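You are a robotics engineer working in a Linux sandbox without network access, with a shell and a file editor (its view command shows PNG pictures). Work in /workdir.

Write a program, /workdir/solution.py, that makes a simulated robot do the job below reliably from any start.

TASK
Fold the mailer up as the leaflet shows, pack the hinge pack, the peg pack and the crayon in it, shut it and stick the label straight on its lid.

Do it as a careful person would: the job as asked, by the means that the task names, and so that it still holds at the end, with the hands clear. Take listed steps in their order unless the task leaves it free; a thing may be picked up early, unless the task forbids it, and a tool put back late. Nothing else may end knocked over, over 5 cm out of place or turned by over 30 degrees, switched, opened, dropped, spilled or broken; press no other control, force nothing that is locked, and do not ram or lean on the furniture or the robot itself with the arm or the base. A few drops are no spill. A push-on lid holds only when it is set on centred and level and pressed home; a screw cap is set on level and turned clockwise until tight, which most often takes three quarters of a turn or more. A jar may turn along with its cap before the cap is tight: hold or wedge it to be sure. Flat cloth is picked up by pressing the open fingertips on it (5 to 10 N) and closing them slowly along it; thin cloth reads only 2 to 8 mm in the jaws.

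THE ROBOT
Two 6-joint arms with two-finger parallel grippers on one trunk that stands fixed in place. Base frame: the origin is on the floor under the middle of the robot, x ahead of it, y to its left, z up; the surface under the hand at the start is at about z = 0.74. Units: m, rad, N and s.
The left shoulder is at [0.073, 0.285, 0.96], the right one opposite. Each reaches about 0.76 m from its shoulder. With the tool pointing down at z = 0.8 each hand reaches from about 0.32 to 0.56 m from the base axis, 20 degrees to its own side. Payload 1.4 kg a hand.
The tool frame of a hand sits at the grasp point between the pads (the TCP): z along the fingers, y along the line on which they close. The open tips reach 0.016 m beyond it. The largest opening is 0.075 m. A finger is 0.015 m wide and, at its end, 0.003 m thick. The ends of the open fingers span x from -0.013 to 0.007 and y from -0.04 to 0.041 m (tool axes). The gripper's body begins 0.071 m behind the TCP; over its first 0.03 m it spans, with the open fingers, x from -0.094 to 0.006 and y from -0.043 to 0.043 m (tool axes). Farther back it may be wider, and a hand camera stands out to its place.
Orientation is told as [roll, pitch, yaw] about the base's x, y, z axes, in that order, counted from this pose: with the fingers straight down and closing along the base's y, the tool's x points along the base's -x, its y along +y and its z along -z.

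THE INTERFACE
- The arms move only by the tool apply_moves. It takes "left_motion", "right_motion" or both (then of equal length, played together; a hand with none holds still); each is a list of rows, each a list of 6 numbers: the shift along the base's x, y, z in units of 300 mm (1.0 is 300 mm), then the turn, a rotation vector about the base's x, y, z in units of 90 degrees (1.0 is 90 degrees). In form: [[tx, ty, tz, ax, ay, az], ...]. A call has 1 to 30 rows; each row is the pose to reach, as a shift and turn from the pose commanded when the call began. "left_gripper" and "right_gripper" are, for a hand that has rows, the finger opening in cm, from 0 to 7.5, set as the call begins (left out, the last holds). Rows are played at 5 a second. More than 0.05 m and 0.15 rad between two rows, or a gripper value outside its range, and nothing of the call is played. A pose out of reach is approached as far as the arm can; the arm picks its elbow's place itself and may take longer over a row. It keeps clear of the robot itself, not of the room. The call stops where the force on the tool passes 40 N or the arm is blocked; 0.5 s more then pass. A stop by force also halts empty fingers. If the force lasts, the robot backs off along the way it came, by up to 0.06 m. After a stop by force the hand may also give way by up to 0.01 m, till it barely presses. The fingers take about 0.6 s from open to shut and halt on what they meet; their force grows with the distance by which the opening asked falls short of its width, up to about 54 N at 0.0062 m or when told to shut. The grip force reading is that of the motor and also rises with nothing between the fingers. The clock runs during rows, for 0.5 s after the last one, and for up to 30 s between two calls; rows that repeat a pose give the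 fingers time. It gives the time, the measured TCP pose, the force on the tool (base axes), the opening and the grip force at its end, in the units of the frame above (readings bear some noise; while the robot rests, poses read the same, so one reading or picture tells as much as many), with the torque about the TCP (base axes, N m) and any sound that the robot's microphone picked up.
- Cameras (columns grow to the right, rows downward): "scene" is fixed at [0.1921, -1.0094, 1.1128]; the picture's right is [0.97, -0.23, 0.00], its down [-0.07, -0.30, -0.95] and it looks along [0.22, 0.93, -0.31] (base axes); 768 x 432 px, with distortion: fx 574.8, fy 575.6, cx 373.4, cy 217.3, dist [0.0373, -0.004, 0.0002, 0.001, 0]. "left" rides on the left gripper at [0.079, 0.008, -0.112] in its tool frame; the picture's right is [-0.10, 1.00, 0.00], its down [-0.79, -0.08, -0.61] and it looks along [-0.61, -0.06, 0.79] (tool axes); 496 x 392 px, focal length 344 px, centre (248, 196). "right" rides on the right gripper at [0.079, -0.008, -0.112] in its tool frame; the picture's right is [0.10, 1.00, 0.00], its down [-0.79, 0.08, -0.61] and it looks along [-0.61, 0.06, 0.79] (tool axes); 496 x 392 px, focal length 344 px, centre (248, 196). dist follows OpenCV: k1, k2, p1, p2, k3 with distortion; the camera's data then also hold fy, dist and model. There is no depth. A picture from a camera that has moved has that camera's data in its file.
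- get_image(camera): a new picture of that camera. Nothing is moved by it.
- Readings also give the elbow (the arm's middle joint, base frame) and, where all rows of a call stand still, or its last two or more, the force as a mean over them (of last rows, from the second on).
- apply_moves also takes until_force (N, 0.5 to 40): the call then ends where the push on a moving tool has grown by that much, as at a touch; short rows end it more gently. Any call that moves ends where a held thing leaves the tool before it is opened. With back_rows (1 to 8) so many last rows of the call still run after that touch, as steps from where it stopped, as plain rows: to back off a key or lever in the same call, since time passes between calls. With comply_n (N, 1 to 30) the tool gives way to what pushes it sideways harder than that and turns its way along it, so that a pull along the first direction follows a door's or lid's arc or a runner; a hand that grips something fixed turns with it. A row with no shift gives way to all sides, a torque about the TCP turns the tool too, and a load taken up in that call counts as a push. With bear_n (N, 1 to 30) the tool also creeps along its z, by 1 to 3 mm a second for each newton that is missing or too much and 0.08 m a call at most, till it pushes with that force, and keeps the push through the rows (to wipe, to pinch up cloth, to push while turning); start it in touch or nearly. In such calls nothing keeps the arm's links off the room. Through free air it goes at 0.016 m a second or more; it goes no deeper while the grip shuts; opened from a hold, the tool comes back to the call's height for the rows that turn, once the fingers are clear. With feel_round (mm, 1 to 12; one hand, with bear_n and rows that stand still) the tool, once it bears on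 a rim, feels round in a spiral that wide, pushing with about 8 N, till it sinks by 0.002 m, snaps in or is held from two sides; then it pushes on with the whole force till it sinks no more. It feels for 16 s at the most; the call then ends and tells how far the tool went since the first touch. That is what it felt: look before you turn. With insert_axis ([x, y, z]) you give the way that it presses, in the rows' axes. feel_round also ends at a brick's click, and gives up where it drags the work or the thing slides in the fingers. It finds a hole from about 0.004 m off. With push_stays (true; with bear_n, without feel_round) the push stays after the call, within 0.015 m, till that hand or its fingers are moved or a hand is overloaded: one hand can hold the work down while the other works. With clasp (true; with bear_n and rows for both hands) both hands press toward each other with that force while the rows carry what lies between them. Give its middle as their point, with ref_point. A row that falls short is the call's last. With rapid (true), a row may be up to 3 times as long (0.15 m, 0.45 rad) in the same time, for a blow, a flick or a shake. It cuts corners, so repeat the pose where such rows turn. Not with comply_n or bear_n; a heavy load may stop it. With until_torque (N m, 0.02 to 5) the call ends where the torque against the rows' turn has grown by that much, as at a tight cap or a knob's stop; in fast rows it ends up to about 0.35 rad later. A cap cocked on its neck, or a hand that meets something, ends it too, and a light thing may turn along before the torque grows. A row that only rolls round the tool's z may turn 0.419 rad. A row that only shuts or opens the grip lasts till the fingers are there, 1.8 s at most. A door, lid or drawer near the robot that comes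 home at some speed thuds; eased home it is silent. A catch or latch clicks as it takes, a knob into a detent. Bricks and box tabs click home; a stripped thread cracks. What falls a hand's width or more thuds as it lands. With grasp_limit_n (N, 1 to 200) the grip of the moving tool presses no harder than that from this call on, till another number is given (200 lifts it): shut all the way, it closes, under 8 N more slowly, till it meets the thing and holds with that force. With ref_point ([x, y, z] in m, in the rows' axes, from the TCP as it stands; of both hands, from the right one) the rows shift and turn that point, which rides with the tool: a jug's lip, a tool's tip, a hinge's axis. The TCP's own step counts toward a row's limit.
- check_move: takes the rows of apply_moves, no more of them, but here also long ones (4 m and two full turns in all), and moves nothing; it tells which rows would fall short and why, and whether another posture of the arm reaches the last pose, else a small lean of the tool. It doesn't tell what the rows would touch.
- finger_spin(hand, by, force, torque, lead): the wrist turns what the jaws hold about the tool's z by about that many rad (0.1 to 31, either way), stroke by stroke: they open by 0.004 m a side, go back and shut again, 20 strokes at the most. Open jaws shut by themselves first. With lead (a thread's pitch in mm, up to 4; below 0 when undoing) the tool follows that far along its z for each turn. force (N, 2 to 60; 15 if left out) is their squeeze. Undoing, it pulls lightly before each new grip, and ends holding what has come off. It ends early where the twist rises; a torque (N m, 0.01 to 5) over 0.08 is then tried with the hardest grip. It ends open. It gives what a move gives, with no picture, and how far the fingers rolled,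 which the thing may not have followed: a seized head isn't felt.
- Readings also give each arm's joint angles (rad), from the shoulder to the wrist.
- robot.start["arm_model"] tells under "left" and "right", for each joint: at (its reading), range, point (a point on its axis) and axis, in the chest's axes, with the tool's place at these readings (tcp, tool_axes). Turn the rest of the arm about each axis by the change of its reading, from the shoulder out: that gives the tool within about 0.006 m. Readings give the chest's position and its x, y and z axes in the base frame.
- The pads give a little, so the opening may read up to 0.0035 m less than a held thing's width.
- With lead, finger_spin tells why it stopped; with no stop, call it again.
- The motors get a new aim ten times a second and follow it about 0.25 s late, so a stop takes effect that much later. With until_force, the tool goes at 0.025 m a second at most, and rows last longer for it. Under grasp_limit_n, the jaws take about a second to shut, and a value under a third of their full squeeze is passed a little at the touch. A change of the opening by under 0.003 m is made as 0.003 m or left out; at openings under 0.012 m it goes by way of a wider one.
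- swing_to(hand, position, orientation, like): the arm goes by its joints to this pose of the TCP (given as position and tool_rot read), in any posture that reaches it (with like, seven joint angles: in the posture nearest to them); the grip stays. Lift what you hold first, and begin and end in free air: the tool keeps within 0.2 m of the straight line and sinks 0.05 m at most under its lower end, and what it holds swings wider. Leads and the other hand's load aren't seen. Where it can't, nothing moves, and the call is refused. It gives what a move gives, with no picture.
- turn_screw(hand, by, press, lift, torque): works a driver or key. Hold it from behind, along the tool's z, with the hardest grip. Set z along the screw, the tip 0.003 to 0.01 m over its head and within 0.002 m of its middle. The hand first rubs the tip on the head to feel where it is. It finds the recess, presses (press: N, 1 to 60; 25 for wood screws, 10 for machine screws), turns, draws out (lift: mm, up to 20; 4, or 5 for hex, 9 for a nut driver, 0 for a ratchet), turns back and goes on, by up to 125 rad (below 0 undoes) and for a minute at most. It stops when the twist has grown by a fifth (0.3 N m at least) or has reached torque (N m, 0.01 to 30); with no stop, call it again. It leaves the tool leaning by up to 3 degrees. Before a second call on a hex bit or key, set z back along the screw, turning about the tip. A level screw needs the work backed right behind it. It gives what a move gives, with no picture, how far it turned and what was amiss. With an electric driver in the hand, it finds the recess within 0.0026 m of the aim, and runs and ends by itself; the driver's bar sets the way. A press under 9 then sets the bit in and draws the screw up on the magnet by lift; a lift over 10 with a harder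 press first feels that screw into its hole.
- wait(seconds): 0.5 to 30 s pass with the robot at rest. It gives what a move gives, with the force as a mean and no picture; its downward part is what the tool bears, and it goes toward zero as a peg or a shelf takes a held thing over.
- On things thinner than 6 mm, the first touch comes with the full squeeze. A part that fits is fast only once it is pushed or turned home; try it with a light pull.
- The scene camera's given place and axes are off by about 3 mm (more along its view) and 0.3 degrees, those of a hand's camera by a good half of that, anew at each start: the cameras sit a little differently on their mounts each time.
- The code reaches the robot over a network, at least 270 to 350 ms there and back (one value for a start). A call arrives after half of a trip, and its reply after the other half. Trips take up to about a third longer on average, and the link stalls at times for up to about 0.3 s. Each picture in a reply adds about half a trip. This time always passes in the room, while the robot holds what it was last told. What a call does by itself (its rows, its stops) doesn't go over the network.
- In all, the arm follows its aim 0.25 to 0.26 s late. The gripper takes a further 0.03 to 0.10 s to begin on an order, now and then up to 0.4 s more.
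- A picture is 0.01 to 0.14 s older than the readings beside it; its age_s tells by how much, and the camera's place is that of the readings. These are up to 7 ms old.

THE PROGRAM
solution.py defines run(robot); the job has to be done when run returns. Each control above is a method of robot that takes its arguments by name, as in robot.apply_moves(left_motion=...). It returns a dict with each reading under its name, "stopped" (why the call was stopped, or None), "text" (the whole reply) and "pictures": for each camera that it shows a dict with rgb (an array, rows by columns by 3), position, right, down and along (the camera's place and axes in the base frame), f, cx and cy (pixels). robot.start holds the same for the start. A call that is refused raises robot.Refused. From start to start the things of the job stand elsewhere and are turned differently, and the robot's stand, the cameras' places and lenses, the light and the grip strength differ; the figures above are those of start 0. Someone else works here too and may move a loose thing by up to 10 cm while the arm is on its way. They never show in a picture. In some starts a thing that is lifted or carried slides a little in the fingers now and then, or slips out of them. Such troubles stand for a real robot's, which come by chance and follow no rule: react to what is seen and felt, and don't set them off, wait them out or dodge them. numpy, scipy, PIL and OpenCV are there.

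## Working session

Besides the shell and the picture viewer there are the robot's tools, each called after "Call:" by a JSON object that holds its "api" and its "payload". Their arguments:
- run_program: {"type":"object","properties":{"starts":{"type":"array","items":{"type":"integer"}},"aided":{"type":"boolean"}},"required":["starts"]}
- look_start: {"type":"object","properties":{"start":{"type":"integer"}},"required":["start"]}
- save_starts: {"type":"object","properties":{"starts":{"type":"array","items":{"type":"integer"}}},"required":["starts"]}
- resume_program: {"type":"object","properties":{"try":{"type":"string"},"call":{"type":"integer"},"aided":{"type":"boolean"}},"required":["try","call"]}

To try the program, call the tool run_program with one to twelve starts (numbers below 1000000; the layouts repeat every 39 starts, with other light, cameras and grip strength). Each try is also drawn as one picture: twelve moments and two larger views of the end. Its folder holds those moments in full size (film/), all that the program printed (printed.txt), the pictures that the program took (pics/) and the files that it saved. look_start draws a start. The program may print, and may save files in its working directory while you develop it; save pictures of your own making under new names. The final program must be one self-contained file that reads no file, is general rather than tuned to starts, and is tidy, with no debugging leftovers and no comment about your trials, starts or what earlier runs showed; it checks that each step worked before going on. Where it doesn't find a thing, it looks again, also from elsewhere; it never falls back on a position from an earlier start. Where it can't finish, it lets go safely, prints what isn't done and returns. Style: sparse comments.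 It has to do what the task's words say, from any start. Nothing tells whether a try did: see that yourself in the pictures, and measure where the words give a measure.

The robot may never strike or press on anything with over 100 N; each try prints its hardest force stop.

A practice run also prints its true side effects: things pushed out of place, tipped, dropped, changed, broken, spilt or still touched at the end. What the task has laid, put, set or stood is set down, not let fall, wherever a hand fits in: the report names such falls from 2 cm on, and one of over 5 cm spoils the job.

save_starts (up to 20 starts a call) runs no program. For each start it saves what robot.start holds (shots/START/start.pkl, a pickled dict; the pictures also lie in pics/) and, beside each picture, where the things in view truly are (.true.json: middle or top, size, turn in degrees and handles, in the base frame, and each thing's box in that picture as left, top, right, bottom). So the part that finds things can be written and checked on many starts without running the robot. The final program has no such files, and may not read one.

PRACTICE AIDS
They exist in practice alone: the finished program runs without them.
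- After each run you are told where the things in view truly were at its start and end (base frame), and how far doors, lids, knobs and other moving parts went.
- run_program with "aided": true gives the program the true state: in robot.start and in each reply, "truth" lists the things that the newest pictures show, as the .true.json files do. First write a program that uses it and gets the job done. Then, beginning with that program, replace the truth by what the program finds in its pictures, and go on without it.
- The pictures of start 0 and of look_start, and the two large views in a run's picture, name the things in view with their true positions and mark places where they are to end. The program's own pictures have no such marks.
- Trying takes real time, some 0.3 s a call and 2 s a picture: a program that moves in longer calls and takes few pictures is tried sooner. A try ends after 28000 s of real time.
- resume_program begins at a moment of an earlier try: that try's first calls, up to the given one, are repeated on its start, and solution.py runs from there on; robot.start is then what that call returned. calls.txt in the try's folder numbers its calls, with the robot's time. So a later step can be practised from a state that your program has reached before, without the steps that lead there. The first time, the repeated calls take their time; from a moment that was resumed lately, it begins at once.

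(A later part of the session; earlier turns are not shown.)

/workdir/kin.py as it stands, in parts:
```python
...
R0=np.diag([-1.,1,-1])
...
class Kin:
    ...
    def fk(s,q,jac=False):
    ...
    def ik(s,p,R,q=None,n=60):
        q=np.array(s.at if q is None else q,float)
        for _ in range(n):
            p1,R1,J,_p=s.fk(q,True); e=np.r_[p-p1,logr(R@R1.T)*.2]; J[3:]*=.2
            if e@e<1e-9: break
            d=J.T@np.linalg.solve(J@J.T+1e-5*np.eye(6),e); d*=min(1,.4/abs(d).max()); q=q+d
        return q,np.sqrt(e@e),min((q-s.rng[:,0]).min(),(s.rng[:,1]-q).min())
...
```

Call:
{"api": "run_program", "payload": {"starts": [36,25], "aided": true}}

```text
start 36: the program ran to its end; ended at 37 s after 18 calls; force stops 0; side effects: none; picture: runs/011_start36/film.png
truly, at the start (base frame, m): mailer middle [0.348, 0.011, 0.741], turned -83.0 degrees; hinge pack middle [0.46, 0.251, 0.75], turned -120.0 degrees; mailer inside top [0.352, 0.012, 0.743], turned -83.0 degrees; peg pack middle [0.359, 0.314, 0.749], turned 60.0 degrees; crayon middle [0.468, -0.382, 0.749], turned -22.0 degrees; label middle [0.588, -0.335, 0.815], turned -99.0 degrees; mailer left outer wall middle [0.332, 0.138, 0.741], turned to -0.0 degrees (shut 90.0, open 0.0); mailer left wall top middle [0.328, 0.17, 0.741], turned to 0.0 degrees (shut 90.0, open 0.0); mailer left front ear middle [0.252, 0.119, 0.741], turned to -0.0 degrees (shut 90.0, open 0.0); mailer left inner wall middle [0.324, 0.202, 0.741], turned to 0.0 degrees (shut 90.0, open 0.0); mailer left back ear middle [0.414, 0.139, 0.741], turned to 0.0 degrees (shut 90.0, open 0.0); mailer front wall middle [0.266, 0.001, 0.741], turned to -0.0 degrees (shut 90.0, open 0.0); mailer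 right front ear middle [0.281, -0.116, 0.741], turned to -0.0 degrees (shut 90.0, open 0.0); mailer right wall top middle [0.367, -0.147, 0.741], turned to 0.0 degrees (shut 90.0, open 0.0); mailer right outer wall middle [0.363, -0.115, 0.741], turned to -0.0 degrees (shut 90.0, open 0.0); mailer right inner wall middle [0.371, -0.179, 0.741], turned to 0.0 degrees (shut 90.0, open 0.0)
truly, at the end (base frame, m): mailer middle [0.348, 0.011, 0.741], turned -83.0 degrees; hinge pack middle [0.46, 0.251, 0.75], turned -120.0 degrees; mailer inside top [0.352, 0.012, 0.743], turned -83.0 degrees; peg pack middle [0.359, 0.314, 0.749], turned 60.0 degrees; label middle [0.588, -0.335, 0.815], turned -99.0 degrees; mailer left outer wall middle [0.332, 0.138, 0.742], turned to 0.0 degrees (shut 90.0, open 0.0); mailer right outer wall middle [0.363, -0.115, 0.742], turned to 0.0 degrees (shut 90.0, open 0.0); mailer right back ear middle [0.443, -0.096, 0.742], turned to 0.0 degrees (shut 90.0, open 0.0); mailer left wall top middle [0.328, 0.17, 0.742], turned to -0.0 degrees (shut 90.0, open 0.0); mailer right wall top middle [0.367, -0.147, 0.742], turned to -0.0 degrees (shut 90.0, open 0.0); mailer left front ear middle [0.252, 0.119, 0.742], turned to 0.0 degrees (shut 90.0, open 0.0); mailer left inner wall middle [0.324, 0.202, 0.742], turned to -0.0 degrees (shut 90.0, open 0.0); mailer left back ear middle [0.414, 0.139, 0.742], turned to 0.0 degrees (shut 90.0, open 0.0); mailer right inner wall middle [0.371, -0.179, 0.742], turned to -0.0 degrees (shut 90.0, open 0.0); mailer back wall middle [0.43, 0.022, 0.742], turned to 0.0 degrees (shut 90.0, open 0.0); mailer right front ear middle [0.281, -0.116, 0.742], turned to 0.0 degrees (shut 90.0, open 0.0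)
truly, parts that move: mailer left outer wall turns from 90 (shut) to 0 (open) degrees: -0 at the start, -0 to -0 on the way, 0 at the end; mailer left wall top turns from 90 (shut) to 0 (open) degrees: 0 at the start, 0 to 0 on the way, -0 at the end; mailer left front ear turns from 90 (shut) to 0 (open) degrees: -0 at the start, -0 to -0 on the way, 0 at the end; mailer left inner wall turns from 90 (shut) to 0 (open) degrees: 0 at the start, 0 to 0 on the way, -0 at the end; mailer left back ear turns from 90 (shut) to 0 (open) degrees: 0 at the start, 0 to 0 on the way, 0 at the end; mailer front wall turns from 90 (shut) to 0 (open) degrees: -0 at the start, -0 to -0 on the way, -0 at the end; mailer right front ear turns from 90 (shut) to 0 (open) degrees: -0 at the start, -0 to -0 on the way, 0 at the end; mailer right wall top turns from 90 (shut) to 0 (open) degrees: 0 at the start, 0 to 0 on the way, -0 at the end

start 25: the program ran to its end; ended at 36 s after 18 calls; force stops 0; side effects: none; picture: runs/011_start25/film.png
truly, at the start (base frame, m): mailer middle [0.401, -0.025, 0.741], turned -102.0 degrees; hinge pack middle [0.4, 0.317, 0.75], turned -66.0 degrees; mailer inside top [0.405, -0.026, 0.743], turned -102.0 degrees; peg pack middle [0.509, 0.283, 0.749], turned 38.0 degrees; crayon middle [0.332, -0.349, 0.749], turned -53.0 degrees; label middle [0.552, -0.335, 0.815], turned -100.0 degrees; mailer right wall top middle [0.368, -0.182, 0.741], turned to 0.0 degrees (shut 90.0, open 0.0); mailer right inner wall middle [0.361, -0.213, 0.741], turned to 0.0 degrees (shut 90.0, open 0.0); mailer left front ear middle [0.346, 0.108, 0.741], turned to -0.0 degrees (shut 90.0, open 0.0); mailer right outer wall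 middle [0.375, -0.15, 0.741], turned to -0.0 degrees (shut 90.0, open 0.0); mailer right back ear middle [0.456, -0.158, 0.741], turned to 0.0 degrees (shut 90.0, open 0.0); mailer right front ear middle [0.297, -0.124, 0.741], turned to -0.0 degrees (shut 90.0, open 0.0); mailer left outer wall middle [0.428, 0.099, 0.741], turned to -0.0 degrees (shut 90.0, open 0.0); mailer left wall top middle [0.435, 0.131, 0.741], turned to 0.0 degrees (shut 90.0, open 0.0); mailer front wall middle [0.32, -0.008, 0.741], turned to 0.0 degrees (shut 90.0, open 0.0); mailer left inner wall middle [0.441, 0.162, 0.741], turned to 0.0 degrees (shut 90.0, open 0.0)
truly, at the end (base frame, m): mailer middle [0.401, -0.026, 0.742], turned -102.0 degrees; hinge pack middle [0.4, 0.317, 0.75], turned -66.0 degrees; mailer inside top [0.405, -0.027, 0.743], turned -102.0 degrees; peg pack middle [0.509, 0.283, 0.749], turned 38.0 degrees; crayon middle [0.332, -0.349, 0.749], turned -53.0 degrees; label middle [0.552, -0.335, 0.815], turned -100.0 degrees; mailer left outer wall middle [0.428, 0.099, 0.742], turned to 0.0 degrees (shut 90.0, open 0.0); mailer right outer wall middle [0.375, -0.15, 0.742], turned to 0.0 degrees (shut 90.0, open 0.0); mailer right back ear middle [0.456, -0.159, 0.742], turned to 0.0 degrees (shut 90.0, open 0.0); mailer left front ear middle [0.346, 0.107, 0.742], turned to 0.0 degrees (shut 90.0, open 0.0); mailer left wall top middle [0.434, 0.131, 0.742], turned to -0.0 degrees (shut 90.0, open 0.0); mailer right wall top middle [0.368, -0.182, 0.742], turned to -0.0 degrees (shut 90.0, open 0.0); mailer left inner wall middle [0.441, 0.162, 0.742], turned to -0.0 degrees (shut 90.0, open 0.0); mailer right inner wall middle [0.361, -0.213, 0.742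], turned to -0.0 degrees (shut 90.0, open 0.0); mailer left back ear middle [0.506, 0.073, 0.742], turned to 0.0 degrees (shut 90.0, open 0.0); mailer back wall middle [0.483, -0.043, 0.742], turned to -0.0 degrees (shut 90.0, open 0.0)
truly, parts that move: mailer right wall top turns from 90 (shut) to 0 (open) degrees: 0 at the start, 0 to 0 on the way, -0 at the end; mailer right inner wall turns from 90 (shut) to 0 (open) degrees: 0 at the start, 0 to 0 on the way, -0 at the end; mailer left front ear turns from 90 (shut) to 0 (open) degrees: -0 at the start, -0 to -0 on the way, 0 at the end; mailer right outer wall turns from 90 (shut) to 0 (open) degrees: -0 at the start, -0 to -0 on the way, 0 at the end; mailer right back ear turns from 90 (shut) to 0 (open) degrees: 0 at the start, 0 to 0 on the way, 0 at the end; mailer right front ear turns from 90 (shut) to 0 (open) degrees: -0 at the start, -0 to -0 on the way, 0 at the end; mailer left outer wall turns from 90 (shut) to 0 (open) degrees: -0 at the start, -0 to -0 on the way, 0 at the end; mailer left wall top turns from 90 (shut) to 0 (open) degrees: 0 at the start, 0 to 0 on the way, -0 at the end
```

```bash
cd /workdir; cat > fitk.py <<'E'
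import sys,glob
from kin import *
np.set_printoptions(precision=2,suppress=True,linewidth=200)
def recs(d):
    f=open(d+'/rec.pkl','rb')
    while True:
        try: yield pickle.load(f)
        except EOFError: return
if __name__=='__main__':
  for d in sorted(glob.glob('runs/011*')):
    am=pickle.load(open(d+'/am.pkl','rb'))
    for h in('left','right'):
        K=Kin(am[h]); A=[];B=[]
        for x in recs(d):
            r=x['r']; q=np.array(r[h+'_joint angles'])[[0,1,3,4,5,6]]
            q,_,_=K.ik(np.array(r[h+'_position']),Rot.from_euler('xyz',r[h+'_tool_rot']).as_matrix()@R0,q)
            qc,_,_=K.ik(*x['cmd'][h],q); J=K.fk(q,True)[2]
            A.append(qc-q); B.append(-J.T@np.r_[r.get(h+'_mean force',r[h+'_force']),r[h+'_wrist_torque']])
        A=np.array(A);B=np.array(B); k=(A*B).sum(0)/(A*A).sum(0)
        print(d,h,k,(B-A*k).std(0),B.std(0))
E
python3 fitk.py; cut -c1-230 runs/011_start25/log.txt | head -8
```

```text
runs/011_start25 left [56.18 69.24 72.67 16.11 15.22  9.  ] [0.14 0.69 0.45 0.36 0.11 0.09] [0.55 1.62 0.99 0.66 0.22 0.12]
runs/011_start25 right [55.74 74.72 77.95 14.32 15.14  9.37] [0.16 0.61 0.24 0.3  0.13 0.07] [0.63 1.83 0.98 0.55 0.28 0.13]
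runs/011_start36 left [56.45 71.54 92.06 12.37 15.5   8.67] [0.22 0.49 0.34 0.23 0.14 0.05] [0.66 1.91 1.05 0.52 0.31 0.11]
runs/011_start36 right [59.86 71.21 84.04 13.34 14.65  8.21] [0.27 0.56 0.42 0.23 0.14 0.06] [0.62 1.78 0.87 0.62 0.26 0.13]
1  t 1.7 l [0.3949 0.0678 0.8175] d[-3.2  0.6  1.5] dR[ 0.2  0.  -0. ] F[-3.6, 1.7, 0.3] g0.0 r [ 0.407  -0.1195  0.819 ] d[ 0.1 -0.2  3.6] dR[ 0.3 -0.2  0.1] F[-1.7, -1.6, 0.7] g0.0  M[0.401, -0.025, 0.741] -102.0 t0 
2  t 4.2 l [0.3994 0.0661 0.7593] d[ 1.3 -1.1 13.3] dR[-0.1 -0.4  0.2] F[-0.8, 0.2, 5.4] g0.0 r [ 0.4077 -0.1187  0.7576] d[ 0.8  0.6 12.2] dR[ 0.4 -0.1 -0. ] F[-1.5, 0.0, 5.5] g0.0  M[0.401, -0.025, 0.741] -102.0 t0 
3  t 5.9 l [0.3993 0.0658 0.7588] d[ 1.2 -1.4 24.8] dR[-0.2 -0.4  0.1] F[-1.2, 1.2, 10.4] g0.0 r [ 0.4076 -0.1186  0.7571] d[ 0.7  0.7 23.7] dR[ 0.3 -0.1 -0.1] F[-4.1, -1.9, 12.1] g0.0  M[0.401, -0.025, 0.741] -102.0 t0 
4  t 7.5 l [0.4007 0.0682 0.7583] d[ -0.6 -13.7  24.3] dR[-2.7  0.2  0.1] F[-0.9, -0.8, 10.4] g0.0 r [ 0.4086 -0.1213  0.757 ] d[ 4.8 12.6 23.6] dR[ 2.1 -0.9  0.4] F[-3.2, 0.6, 13.7] g0.0  M[0.401, -0.025, 0.741] -102.0 t0 
5  t 9.4 l [0.398  0.0634 0.7591] d[ 3.  10.9 25.1] dR[ 0.8  0.1 -0. ] F[-2.5, 3.9, 11.0] g0.0 r [ 0.4074 -0.1164  0.7572] d[ -2.6 -11.8  23.8] dR[-1.9  0.9  0.3] F[-2.7, -4.0, 13.6] g0.0  M[0.401, -0.025, 0.741] -102.0 t0 
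6  t 11.2 l [0.4017 0.0661 0.7592] d[-16.    3.1  25.2] dR[ 0.8  3.2 -0.3] F[-3.4, 1.5, 10.2] g0.0 r [ 0.4103 -0.1201  0.7576] d[-16.1   3.3  24.2] dR[0.2 3.3 0.7] F[-4.9, -0.2, 12.8] g0.0  M[0.401, -0.025, 0.741] -102.0 t0 
7  t 13.3 l [0.3972 0.0656 0.7583] d[18.6 -5.7 24.3] dR[-2.4 -3.   0.1] F[1.5, 1.0, 10.7] g0.0 r [ 0.4056 -0.1176  0.7566] d[18.3 -2.5 23.2] dR[-0.2 -3.3 -0. ] F[0.5, -2.9, 13.2] g0.0  M[0.401, -0.025, 0.741] -102.0 t0 
8  t 15.1 l [0.3991 0.0657 0.7586] d[ 1.  -1.5 24.6] dR[-0.7 -0.3  0.3] F[-1.0, 1.3, 10.3] g0.0 r [ 0.4084 -0.1195  0.757 ] d[ 1.5 -0.2 23.6] dR[-0.4 -0.6  0.2] F[-3.4, -1.9, 12.9] g0.0  M[0.401, -0.025, 0.741] -102.0 t0 
```

```bash
cd /workdir && ls && cat kin.py && cat devlib.py && cat lg && ls runs
```

```text
__pycache__
crop.py
devlib.py
fitk.py
kin.py
lg
mont.py
pics
rect.py
runs
shots
solution.py
src
start0
v
import numpy as np, pickle
from scipy.spatial.transform import Rotation as Rot
R0=np.diag([-1.,1,-1])
def rot(r,p,y): return Rot.from_euler('xyz',[r,p,y],degrees=True).as_matrix()@R0
def rodr(v):
    t=np.sqrt(v@v)
    if t<1e-12: return np.eye(3)
    x,y,z=v/t; K=np.array([[0,-z,y],[z,0,-x],[-y,x,0]])
    return np.eye(3)+np.sin(t)*K+(1-np.cos(t))*K@K
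def logr(R):
    return Rot.from_matrix(R).as_rotvec()
class Kin:
    def __init__(s,m,chest=(0,0,.96)):
        i=[0,1,3,4,5,6]
        s.at=np.array(m['at'])[i]; s.rng=np.array(m['range'])[i]
        s.pt=np.array(m['point'])[i]+chest; s.ax=np.array(m['axis'])[i]; s.ax/=np.linalg.norm(s.ax,axis=1)[:,None]
        s.p=np.array(m['tcp'])+chest; s.R=Rot.from_matrix(np.array(m['tool_axes']).T).as_matrix()
    def fk(s,q,jac=False):
        R=np.eye(3); t=np.zeros(3); P=[];A=[]
        for k in range(6):
            P.append(R@s.pt[k]+t); A.append(R@s.ax[k])
            Q=rodr(s.ax[k]*(q[k]-s.at[k])); t=t+R@(s.pt[k]-Q@s.pt[k]); R=R@Q
        p=R@s.p+t
        if not jac: return p,R@s.R
        P=np.array(P);A=np.array(A)
        return p,R@s.R,np.vstack([np.cross(A,p-P).T,A.T]),P
    def ik(s,p,R,q=None,n=60):
        q=np.array(s.at if q is None else q,float)
        for _ in range(n):
            p1,R1,J,_p=s.fk(q,True); e=np.r_[p-p1,logr(R@R1.T)*.2]; J[3:]*=.2
            if e@e<1e-9: break
            d=J.T@np.linalg.solve(J@J.T+1e-5*np.eye(6),e); d*=min(1,.4/abs(d).max()); q=q+d
        return q,np.sqrt(e@e),min((q-s.rng[:,0]).min(),(s.rng[:,1]-q).min())
if __name__=='__main__':
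    np.set_printoptions(precision=3,suppress=True,linewidth=200)
    S=pickle.load(open('shots/0/start.pkl','rb'))
    K=Kin(S['arm_model']['right'])
    p,R=K.fk(np.array([0.269, -0.457, 2.67, 0.157, 1.759, 0.194])); print(p,Rot.from_matrix(R@R0).as_euler('xyz'))
    print(K.fk(np.array([0,0,np.pi/2,np.pi/2,np.pi/2,0]),True)[::3])
    for z in (.755,.80,.85,.9,1.0):
      for pit in (45,30,15,0,-15,-30,-45,-60,-75):
        ok=[];q=None
        for r in np.arange(.1,.8,.01):
            q1,e,m=K.ik(np.array([.06+r,-.3,z]),rot(0,pit,0),[0,.6,1.4,1,1.57,0])
            if e<1e-3 and m>0: ok.append(r)
        print(z,pit,(round(min(ok),2),round(max(ok),2)) if ok else None,end=' | ')
      print()
import os, sys, time, json, pickle
import numpy as np
from scipy.spatial.transform import Rotation as Rot
from kin import *
np.set_printoptions(precision=4,suppress=True,linewidth=200)
V=lambda *a: np.array(a,float)
LOG=open('log.txt','a'); REC=open('rec.pkl','ab')
def log(*a): print(*a,file=LOG,flush=True)
HANDS=('left','right')
class Bot:
    def __init__(s,robot):
        s.r=robot; s.n=0; s.T={}; s.pos={}; s.R={}; s.read(robot.start)
        s.cmd={h:(s.pos[h].copy(),s.R[h].copy()) for h in HANDS}
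    def read(s,r):
        s.last=r
        for h in HANDS:
            s.pos[h]=np.array(r[h+'_position']); s.R[h]=Rot.from_euler('xyz',r[h+'_tool_rot']).as_matrix()@R0
        s.note(r)
    def note(s,r):
        t=r.get('truth') or []
        if isinstance(t,dict): t=t['things']
        s.seen=[x['name'] for x in t]
        for x in t: s.T[x['name']]=x
        return t
    def look(s,cam):
        r=s.r.get_image(camera=cam); s.n+=1; t=s.note(r)
        pickle.dump(dict(pic=r['pictures'][cam],truth=t,last={k:v for k,v in s.last.items() if k not in('pictures','truth')}),open(f'p{s.n:03d}_{cam}.pkl','wb'))
        m=s.T['mailer']
        log(s.n,'look',cam,s.angles())
        return r['pictures'][cam]
    def go(s,v=.04,w=.13,hold=0,tag='',**k):
        W={h:k.pop(h) for h in HANDS if h in k}
        W={h:(x if isinstance(x,list) else [x]) for h,x in W.items()}
        cur={h:s.cmd[h] for h in W}; rows={h:[] for h in W}
        for i in range(max(len(x) for x in W.values())):
            nxt={h:W[h][min(i,len(W[h])-1)] for h in W}
            nxt={h:(np.array(x[0] if x[0] is not None else cur[h][0],float),x[1] if x[1] is not None else cur[h][1]) for h,x in nxt.items()}
            rv={h:logr(nxt[h][1]@cur[h][1].T) for h in W}
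            n=int(np.ceil(max([1]+[max(np.linalg.norm(nxt[h][0]-cur[h][0])/v,np.linalg.norm(rv[h])/w) for h in W])-1e-6))
            for h in W:
                for j in range(1,n+1): rows[h].append((cur[h][0]+(nxt[h][0]-cur[h][0])*j/n,rodr(rv[h]*j/n)@cur[h][1]))
            cur=nxt
        for h in W: rows[h]+=[cur[h]]*hold
        N=len(next(iter(rows.values())))
        for a in range(0,N,30):
            for h in W:
                p0,Ra=s.cmd[h]
                k[h+'_motion']=[[float(x) for x in np.r_[(p-p0)/.3,logr(R@Ra.T)/(np.pi/2)]] for p,R in rows[h][a:a+30]]
                s.cmd[h]=rows[h][a:a+30][-1]
            r=s.r.apply_moves(**k); s.n+=1; s.read(r)
            pickle.dump(dict(n=s.n,tag=tag,cmd=dict(s.cmd),r={x:y for x,y in r.items() if x not in('pictures','text')}),REC); REC.flush()
            extra=[f'{x}: {r[x]}' for x in r if x not in s.r.start and 'allow' not in x and 'mean' not in x and not x.startswith('stopped') and x not in('truth',)]
            short=any('reach' in x for x in extra)
            extra.append(s.angles())
            log(s.n,tag,'t',r['t'],*[f"{h[0]} {s.pos[h]} d{np.round((s.pos[h]-s.cmd[h][0])*1e3,1)} dR{np.round(np.degrees(logr(s.R[h]@s.cmd[h][1].T)),1)} F{r[h+'_force']} g{r[h+'_gripper_width']}" for h in W],(r['stopped'] or '')[:70],*extra)
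            if r['stopped'] or short:
                for h in W: s.cmd[h]=(s.pos[h].copy(),s.R[h].copy())
                break
        return r
    def by(s,h,d,**k): return s.go(**{h:(s.cmd[h][0]+d,None)},**k)

    def angles(s):
        if 'mailer' not in s.T: return ''
        m=s.T['mailer']
        return f"M{m['centre']} {m['yaw']} t{m.get('tilt')} "+' '.join(''.join(w[0] for w in n.split()[1:])+('' if n in s.seen else '?')+f"={x['now']:.0f}" for n,x in s.T.items() if 'now' in x and abs(x['now'])>.9)
    def frame(s):
        m=s.T['mailer']; s.Mc=V(*m['centre'][:2],.74); s.MR=rodr(V(0,0,np.radians(m['yaw'])))
    def P(s,x,y,z): return s.Mc+s.MR@V(x,y,z)/1e3
    def D(s,x,y,z): return s.MR@V(x,y,z)
    def tip(s,p,R,y=0): return (s.P(*p)-R@V(-.002,y/1e3,.016),R)
def unit(v): return np.array(v,float)/np.linalg.norm(v)
def ori(z,x):
    z=unit(z); x=unit(x-(x@z)*z); return np.column_stack([x,np.cross(z,x),z])
sind=lambda a: np.sin(np.radians(a))
cosd=lambda a: np.cos(np.radians(a))
#!/bin/bash
# lg [n-th last run] : show log
d=$(ls -d /workdir/runs/* | tail -${1:-1} | head -1); echo $d; cut -c1-${2:-260} $d/log.txt
003_start0
004_start0
005_start36
006_start36
007_start36
008_start36
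009_start36
010_start16
010_start25
010_start28
010_start75
011_start25
011_start36
```

```bash
cd /workdir && cat solution.py && cat mont.py crop.py rect.py fitk.py && ls start0/pics shots/36 shots/36/pics
```

```text
import sys; sys.path.insert(0,'/workdir')
from devlib import *
def run(robot):
    b=Bot(robot); b.frame()
    pickle.dump(robot.start['arm_model'],open('am.pkl','wb'))
    for yaw,lean in ((0,0),(60,20)):
        RL=rot(-lean,0,-yaw); RR=rot(lean,-10,yaw)
        b.go(left=b.tip((-90,-20,60),RL),left_gripper=0,right_gripper=0,right=b.tip((90,30,60),RR))
        for d in [(0,0,-10),(0,0,-22),(15,0,-22),(-15,0,-22),(0,20,-22),(0,-20,-22),(0,0,-22),(0,0,20)]:
            b.go(left=b.tip(V(-90,-20,0)+V(-d[0],d[1],d[2]),RL),right=b.tip(V(90,30,0)+d,RR),v=.015,hold=3)
import sys, cv2, numpy as np
# mont.py out cols scale files...
out=sys.argv[1]; cols=int(sys.argv[2]); s=float(sys.argv[3]); ims=[]
for f in sys.argv[4:]:
    roi=None
    if ':' in f: f,r=f.split(':'); roi=list(map(int,r.split(',')))
    im=cv2.imread(f)
    if roi: im=im[roi[1]:roi[3],roi[0]:roi[2]]
    im=cv2.resize(im,None,fx=s,fy=s,interpolation=cv2.INTER_CUBIC if s>1 else cv2.INTER_AREA)
    cv2.putText(im,f.split('/')[-1][:-4],(4,14),0,.5,(0,255,255),1); ims.append(im)
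H=max(i.shape[0] for i in ims); W=max(i.shape[1] for i in ims)
ims=[cv2.copyMakeBorder(i,0,H-i.shape[0],0,W-i.shape[1],0) for i in ims]
while len(ims)%cols: ims.append(np.zeros((H,W,3),np.uint8))
cv2.imwrite(out,np.vstack([np.hstack(ims[i:i+cols]) for i in range(0,len(ims),cols)]))
import sys, cv2
# crop.py in out x0 y0 x1 y1 scale
im=cv2.imread(sys.argv[1]); x0,y0,x1,y1=map(int,sys.argv[3:7]); s=float(sys.argv[7])
cv2.imwrite(sys.argv[2], cv2.resize(im[y0:y1,x0:x1],None,fx=s,fy=s,interpolation=cv2.INTER_CUBIC))
import numpy as np, cv2, pickle, sys
def proj(pic,P):
    d=P-pic['position']; z=d@pic['along']; x=d@pic['right']/z; y=d@pic['down']/z
    if 'dist' in pic:
        k1,k2,p1,p2,k3=pic['dist']; r=x*x+y*y; g=1+r*(k1+r*(k2+r*k3))
        x,y=x*g+2*p1*x*y+p2*(r+2*x*x),y*g+p1*(r+2*y*y)+2*p2*x*y
    return np.stack([pic['cx']+pic['f']*x,pic['cy']+pic.get('fy',pic['f'])*y],-1)
def rect(pic,c,yaw,x0,x1,y0,y1,s,z=.743):
    X,Y=np.meshgrid(np.arange(x0,x1,1/s),np.arange(y1,y0,-1/s)); a=np.radians(yaw)
    P=np.stack([c[0]+(X*np.cos(a)-Y*np.sin(a))/1e3,c[1]+(X*np.sin(a)+Y*np.cos(a))/1e3,X*0+z],-1)
    uv=proj(pic,P).astype(np.float32)
    return cv2.remap(pic['rgb'][...,::-1].copy(),uv[...,0]-.5,uv[...,1]-.5,cv2.INTER_CUBIC)
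def grid(im,x0,x1,y0,y1,s,step=20):
    for x in range(int(np.ceil(x0/step))*step,x1,step):
        u=int((x-x0)*s); cv2.putText(im,str(x),(u-10,10),0,.35,(255,255,255),1)
        for y in range(int(np.ceil(y0/step))*step,y1,step):
            v=int((y1-y)*s); cv2.circle(im,(u,v),1,(255,0,0),-1)
    for y in range(int(np.ceil(y0/step))*step,y1,step): cv2.putText(im,str(y),(0,int((y1-y)*s)+4),0,.35,(255,255,255),1)
    return im
import sys,glob
from kin import *
np.set_printoptions(precision=2,suppress=True,linewidth=200)
def recs(d):
    f=open(d+'/rec.pkl','rb')
    while True:
        try: yield pickle.load(f)
        except EOFError: return
if __name__=='__main__':
  for d in sorted(glob.glob('runs/011*')):
    am=pickle.load(open(d+'/am.pkl','rb'))
    for h in('left','right'):
        K=Kin(am[h]); A=[];B=[]
        for x in recs(d):
            r=x['r']; q=np.array(r[h+'_joint angles'])[[0,1,3,4,5,6]]
            q,_,_=K.ik(np.array(r[h+'_position']),Rot.from_euler('xyz',r[h+'_tool_rot']).as_matrix()@R0,q)
            qc,_,_=K.ik(*x['cmd'][h],q); J=K.fk(q,True)[2]
            A.append(qc-q); B.append(-J.T@np.r_[r.get(h+'_mean force',r[h+'_force']),r[h+'_wrist_torque']])
        A=np.array(A);B=np.array(B); k=(A*B).sum(0)/(A*A).sum(0)
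        print(d,h,k,(B-A*k).std(0),B.std(0))
shots/36:
pics
start.pkl

shots/36/pics:
000_left.json
000_left.png
000_left.true.json
000_right.json
000_right.png
000_right.true.json
000_scene.json
000_scene.png
000_scene.true.json

start0/pics:
000_left.json
000_left.png
000_right.json
000_right.png
000_scene.json
000_scene.png
```

View /workdir/start0/pics/000_scene.png

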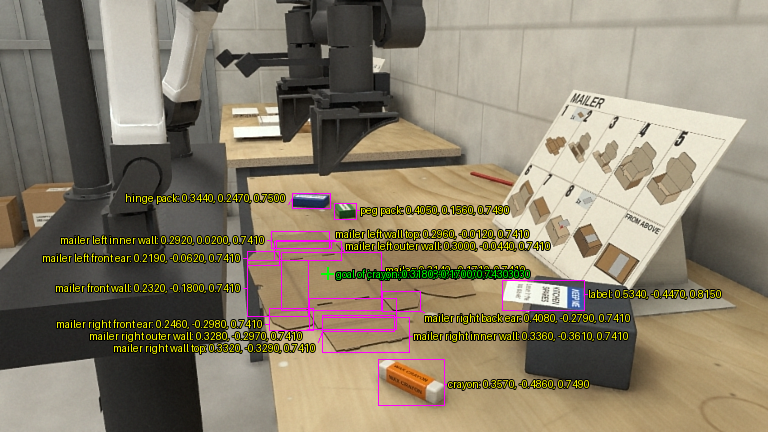

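```bash
cd /workdir && ls v pics runs/009_start36 runs/009_start36/pics && cat shots/36/pics/000_scene.true.json | head -c 5000
```

```text
pics:

runs/009_start36:
calls.txt
film
film.png
log.txt
p005_right.pkl
p015_right.pkl
p017_right.pkl
p020_right.pkl
p023_right.pkl
p026_right.pkl
p029_right.pkl
p032_right.pkl
p035_right.pkl
p036_right.pkl
p037_right.pkl
p040_left.pkl
p041_scene.pkl
pics
printed.txt
solution.py

runs/009_start36/pics:
000_left.json
000_left.png
000_right.json
000_right.png
000_scene.json
000_scene.png
006_right.json
006_right.png
019_right.json
019_right.png
021_right.json
021_right.png
025_right.json
025_right.png
029_right.json
029_right.png
033_right.json
033_right.png
037_right.json
037_right.png
041_right.json
041_right.png
045_right.json
045_right.png
048_right.json
048_right.png
051_right.json
051_right.png
054_left.json
054_left.png
055_scene.json
055_scene.png

v:
a.png
b.png
g0.png
g1.png
g2.png
g3.png
{"time_s": 0.0, "things": [{"name": "mailer", "centre": [0.348, 0.011, 0.741], "size": [0.196, 0.108, 0.003], "yaw": -83.0, "tilt": 0, "foot_top_z": [0.74, 0.743], "box": [363, 252, 442, 302]}, {"name": "hinge pack", "centre": [0.46, 0.251, 0.75], "size": [0.075, 0.045, 0.02], "yaw": -120.0, "tilt": 0, "foot_top_z": [0.74, 0.76], "box": [243, 311, 317, 361]}, {"name": "mailer inside", "top": [0.352, 0.012, 0.743], "size": [0.152, 0.081], "yaw": -83.0}, {"name": "peg pack", "centre": [0.359, 0.314, 0.749], "size": [0.055, 0.035, 0.018], "yaw": 60.0, "tilt": 0, "foot_top_z": [0.74, 0.758], "box": [319, 350, 379, 397]}, {"name": "crayon", "centre": [0.468, -0.382, 0.749], "size": [0.08, 0.019, 0.019], "yaw": -22.0, "tilt": 0, "foot_top_z": [0.74, 0.759], "box": [363, 198, 395, 211]}, {"name": "label", "centre": [0.588, -0.335, 0.815], "size":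 [0.06, 0.09, 0.0], "yaw": -99.0, "tilt": 0, "foot_top_z": [0.814, 0.816], "box": [297, 174, 346, 182]}, {"name": "mailer left outer wall", "centre": [0.332, 0.138, 0.741], "moves": "turns", "axis": [0.99, 0.12, 0.0], "pivot": [0.336, 0.109, 0.741], "now": -0.0, "shut_open": [90.0, 0.0], "box": [358, 298, 444, 322]}, {"name": "mailer left wall top", "centre": [0.328, 0.17, 0.741], "moves": "turns", "axis": [0.99, 0.12, 0.0], "pivot": [0.329, 0.167, 0.741], "now": 0.0, "shut_open": [90.0, 0.0], "box": [360, 317, 441, 323]}, {"name": "mailer left front ear", "centre": [0.252, 0.119, 0.741], "handles": [[0.254, 0.138, 0.741]], "moves": "turns", "axis": [0.99, 0.12, 0.0], "pivot": [0.253, 0.095, 0.741], "now": -0.0, "shut_open": [90.0, 0.0], "box": [443, 300, 482, 319]}, {"name": "mailer left inner wall", "centre": [0.324, 0.202, 0.741], "handles": [[0.322, 0.222, 0.741]], "moves": "turns", "axis": [0.99, 0.12, 0.0], "pivot": [0.328, 0.173, 0.741], "now": 0.0, "shut_open": [90.0, 0.0], "box": [358, 320, 441, 347]}, {"name": "mailer left back ear", "centre": [0.414, 0.139, 0.741], "handles": [[0.408, 0.157, 0.741]], "moves": "turns", "axis": [0.99, 0.12, 0.0], "pivot": [0.419, 0.116, 0.741], "now": 0.0, "shut_open": [90.0, 0.0], "box": [323, 297, 362, 315]}, {"name": "mailer front wall", "centre": [0.266, 0.001, 0.741], "moves": "turns", "axis": [-0.12, 0.99, 0.0], "pivot": [0.294, 0.005, 0.741], "now": -0.0, "shut_open": [90.0, 0.0], "box": [438, 255, 483, 303]}, {"name": "mailer right front ear", "centre": [0.281, -0.116, 0.741], "handles": [[0.287, -0.134, 0.741]], "moves": "turns", "axis": [-0.99, -0.12, 0.0], "pivot": [0.276, -0.093, 0.741], "now": -0.0, "shut_open": [90.0, 0.0], "box": [439, 245, 471, 255]}, {"name": "mailer right wall top", "centre": [0.367, -0.147, 0.741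], "moves": "turns", "axis": [-0.99, -0.12, 0.0], "pivot": [0.367, -0.144, 0.741], "now": 0.0, "shut_open": [90.0, 0.0], "box": [380, 241, 436, 243]}, {"name": "mailer right outer wall", "centre": [0.363, -0.115, 0.741], "moves": "turns", "axis": [-0.99, -0.12, 0.0], "pivot": [0.36, -0.086, 0.741], "now": -0.0, "shut_open": [90.0, 0.0], "box": [375, 242, 438, 255]}, {"name": "mailer right inner wall", "centre": [0.371, -0.179, 0.741], "handles": [[0.373, -0.199, 0.741]], "moves": "turns", "axis": [-0.99, -0.12, 0.0], "pivot": [0.367, -0.15, 0.741], "now": 0.0, "shut_open": [90.0, 0.0], "box": [380, 231, 435, 242]}]}
```

```bash
cd /workdir && cat runs/009_start36/solution.py; cat runs/010_start16/solution.py; cut -c1-230 runs/010_start16/log.txt | head -40
```

```text
import sys; sys.path.insert(0,'/workdir')
from devlib import *
def run(robot):
    b=Bot(robot); b.frame()
    RL=ori(b.D(.35,0,-1),b.D(0,-1,0))
    b.go(left=b.tip((-40,-20,60),RL),left_gripper=0,right_gripper=7.5,right=b.tip((156,-78,60),RL))
    b.go(left=b.tip((-40,-20,-16),RL),v=.015)
    ang=lambda: b.T['mailer right front ear']['now']
    tp=lambda p: b.tip(p,RR,-37.5)
    def arc(a,r=33): return tp((95+r*cosd(a)+3*sind(a),-78,1.5+r*sind(a)-3*cosd(a)))
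    for tilt,pre in ((4,22),(10,22),(0,16),(10,15)):
        RR=ori(b.D(-sind(tilt),0,-cosd(tilt)),b.D(0,-1,0))
        b.go(right=[tp((152,-78,30))])
        b.go(right=tp((152,-78,-2)),v=.01); b.look('right')
        b.go(right=tp((140-pre,-78,-1)),v=.005,tag='push')
        for a in (10,20,25,30,35,40,50): 
            b.go(right=tp((95+49*cosd(a)-4-pre,-78,6+49*sind(a))),v=.003,tag=f'up{a}')
            if ang()<a/3: break
        if ang()>4: break
    RR=ori(b.D(-sind(20),0,-cosd(20)),b.D(0,-1,0))
    b.go(right=[tp((150,-78,45)),tp((158,-78,10)),tp((156,-78,0))],v=.01); b.look('right')
    b.go(right=tp((132,-78,3)),v=.005,tag='under'); b.look('right')
    for top in (45,70,90,120,150,175):
        b.go(right=[arc(a,33) for a in range(15,top+1,10)]+[arc(top,33)],tag=f'arc{top}')
        b.go(right=[arc(a,33) for a in range(top,9,-15)]+[arc(10,33)],tag='back');b.look('right')
    for i in range(2): r=robot.wait(seconds=20); b.look('right')
    b.go(right=tp((150,-78,120)),left=b.tip((-40,-20,120),RL))
    b.go(left=(V(.33,.07,.95),rot(0,0,-90)),right=(V(.33,-.02,.93),rot(0,0,0)),left_gripper=7.5); b.look('left')
    b.look('scene')
import sys; sys.path.insert(0,'/workdir')
from devlib import *
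def run(robot):
    b=Bot(robot); b.frame()
    RL=ori(b.D(.35,0,-1),b.D(0,-1,0))
    b.go(left=b.tip((-40,-20,60),RL),left_gripper=0,right_gripper=7.5,right=b.tip((156,-78,60),RL))
    b.go(left=b.tip((-40,-20,-16),RL),v=.015)
    ang=lambda: b.T['mailer right front ear']['now']
    tp=lambda p: b.tip(p,RR,-37.5)
    def arc(a,r=33): return tp((95+r*cosd(a)+3*sind(a),-78,1.5+r*sind(a)-3*cosd(a)))
    out=[]
    for tilt,pre in ((4,22),(0,22),(8,26)):
        RR=ori(b.D(-sind(tilt),0,-cosd(tilt)),b.D(0,-1,0))
        b.go(right=[tp((154,-78,30))])
        b.go(right=tp((154,-78,-2)),v=.01); b.look('right')
        b.go(right=tp((140-pre,-78,-1)),v=.005,tag='push')
        b.go(right=[tp((95+49*cosd(a)-4-pre,-78,6+49*sind(a))) for a in (10,20,30,40,50)],v=.004,tag='up')
        out.append(f'lift {tilt} {ang():.0f}')
        if ang()>30: break
    RR=ori(b.D(-sind(20),0,-cosd(20)),b.D(0,-1,0))
    b.go(right=[tp((150,-78,45)),tp((158,-78,10))],v=.01); out.append(f'>{ang():.0f}')
    b.go(right=tp((132,-78,5)),v=.005,tag='under'); b.look('right')
    for top,w in ((110,0),(110,0),(110,10),(175,0),(175,0),(190,10)):
        b.go(right=[arc(a,33) for a in range(15,top+1,10)]+[arc(top,33)],tag=f'arc{top}')
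        if w: b.read(robot.wait(seconds=w))
        a1=ang()
        b.go(right=[arc(a,33) for a in range(top,9,-15)]+[arc(10,33)],tag='back'); out.append(f'{a1:.0f}>{ang():.0f}')
    print(*out,sep=', ')
1  t 1.9 l [0.2911 0.0153 0.8151] d[ 0.4  1.2 -0. ] dR[ 0.1 -0.4  0.2] F[-0.4, 0.1, 0.8] g0.0 r [ 0.2443 -0.1825  0.8151] d[ 1.3  2.2 -0. ] dR[ 0.3  0.1 -0. ] F[-0.1, 0.1, 1.3] g0.0749  M[0.315, -0.03, 0.741] -87.0 t0 
2  t 4.0 l [0.2926 0.0114 0.7587] d[ 1.9 -2.7 19.6] dR[-0.7  0.2  0.3] F[-2.0, 6.3, 14.8] g0.0  M[0.316, -0.031, 0.741] -87.0 t0 
3  t 5.6 r [ 0.2403 -0.1512  0.787 ] d[-1.   0.5 -1.6] dR[-0.5  0.1  0.1] F[1.1, 1.0, -0.4] g0.0749  M[0.316, -0.031, 0.741] -87.0 t0 
4  t 7.2 r [ 0.242  -0.1508  0.7588] d[0.7 0.9 2.2] dR[-0.2 -0.4 -0. ] F[1.0, 0.3, 5.6] g0.0749  M[0.316, -0.031, 0.741] -87.0 t0 
5 look right M[0.316, -0.031, 0.741] -87.0 t0 
6 push t 10.2 r [ 0.2389 -0.1366  0.7588] d[ -0.5 -20.8   1.2] dR[-4.5 -0.5  0.6] F[0.3, -7.8, 6.8] g0.0749  M[0.316, -0.031, 0.741] -87.0 t0 rfe=3
7 up t 14.4 r [ 0.2351 -0.1162  0.7983] d[ -3.4 -17.9  -3.8] dR[-4.2  0.3  0.4] F[0.8, -2.1, 1.9] g0.0749  M[0.315, -0.032, 0.741] -88.0 t0 rfe=54
8  t 17.4 r [ 0.2419 -0.162   0.779 ] d[0.1 0.2 1.1] dR[-0.4 -0.4 -0.2] F[0.6, 0.9, -0.4] g0.0749  M[0.315, -0.032, 0.741] -88.0 t0 rfe=25
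9 under t 19.4 r [ 0.2387 -0.1372  0.7731] d[-1.8 -0.9  0.2] dR[-0.   0.2  0.1] F[-1.8, -0.3, 0.7] g0.0749  M[0.315, -0.032, 0.741] -88.0 t0 rfe=25
10 look right M[0.315, -0.032, 0.741] -88.0 t0 rfe=25
11 arc110 t 23.0 r [ 0.2363 -0.0967  0.7999] d[-1.8 -5.8 -1.5] dR[-1.3  0.   0. ] F[-0.2, -2.2, 0.3] g0.0749  M[0.315, -0.032, 0.741] -88.0 t0 rfe=88
12 back t 25.5 r [ 0.2409 -0.1312  0.7737] d[0.6 1.1 1.6] dR[-0.3 -0.1 -0.1] F[-0.6, 0.0, -0.2] g0.0749  M[0.315, -0.032, 0.741] -88.0 t0 rfe=44
13 arc110 t 28.6 r [ 0.2371 -0.0946  0.8012] d[-1.  -3.7 -0.2] dR[-0.9  0.1  0.1] F[-0.6, -1.1, 0.1] g0.0749  M[0.315, -0.032, 0.741] -88.0 t0 rfe=92
14 back t 31.1 r [ 0.2415 -0.1308  0.7731] d[1.2 1.5 1. ] dR[-0.3 -0.1 -0.1] F[0.0, 0.5, 0.2] g0.0749  M[0.315, -0.032, 0.741] -88.0 t0 rfe=48
15 arc110 t 34.1 r [ 0.2368 -0.095   0.8   ] d[-1.3 -4.1 -1.4] dR[-0.9  0.1  0.1] F[0.0, -1.3, 0.1] g0.0749  M[0.315, -0.032, 0.741] -88.0 t0 rfe=92
16 back t 47.5 r [ 0.2412 -0.1311  0.7729] d[0.9 1.2 0.8] dR[-0.3 -0.2 -0.1] F[0.8, 0.6, 0.8] g0.0749  M[0.315, -0.032, 0.741] -88.0 t0 rfe=54
17 arc175 t 52.0 r [ 0.2352 -0.0684  0.7781] d[-1.6 -1.6  2.9] dR[-0.2  0.3 -0. ] F[0.2, -0.5, 1.3] g0.0749  M[0.315, -0.032, 0.741] -88.0 t0 rfe=163
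18 back t 55.4 r [ 0.2402 -0.1314  0.7734] d[-0.1  0.9  1.3] dR[-0.4 -0.1 -0.1] F[0.3, 1.0, 0.6] g0.0749  M[0.315, -0.032, 0.741] -88.0 t0 rfe=86
19 arc175 t 59.9 r [ 0.2356 -0.0685  0.7768] d[-1.2 -1.7  1.6] dR[ 0.1  0.4 -0. ] F[0.1, 0.0, 1.1] g0.0749  M[0.315, -0.032, 0.741] -88.0 t0 rfe=167
20 back t 63.3 r [ 0.2407 -0.1313  0.7733] d[0.4 1.  1.2] dR[-0.3 -0.1 -0.1] F[-0.3, 0.4, -0.1] g0.0749  M[0.315, -0.032, 0.741] -88.0 t0 rfe=92
21 arc190 t 68.2 r [ 0.2356 -0.0663  0.774 ] d[-1.2  0.1  7.4] dR[ 0.2  0.4 -0. ] F[0.0, -1.7, 8.2] g0.0749  M[0.315, -0.032, 0.741] -88.0 t0 rfe=172
22 back t 82.7 r [ 0.2407 -0.1322  0.7728] d[0.4 0.1 0.7] dR[-0.4 -0.  -0.1] F[-0.3, 0.5, -0.4] g0.0749  M[0.315, -0.032, 0.741] -88.0 t0 rfe=104
```

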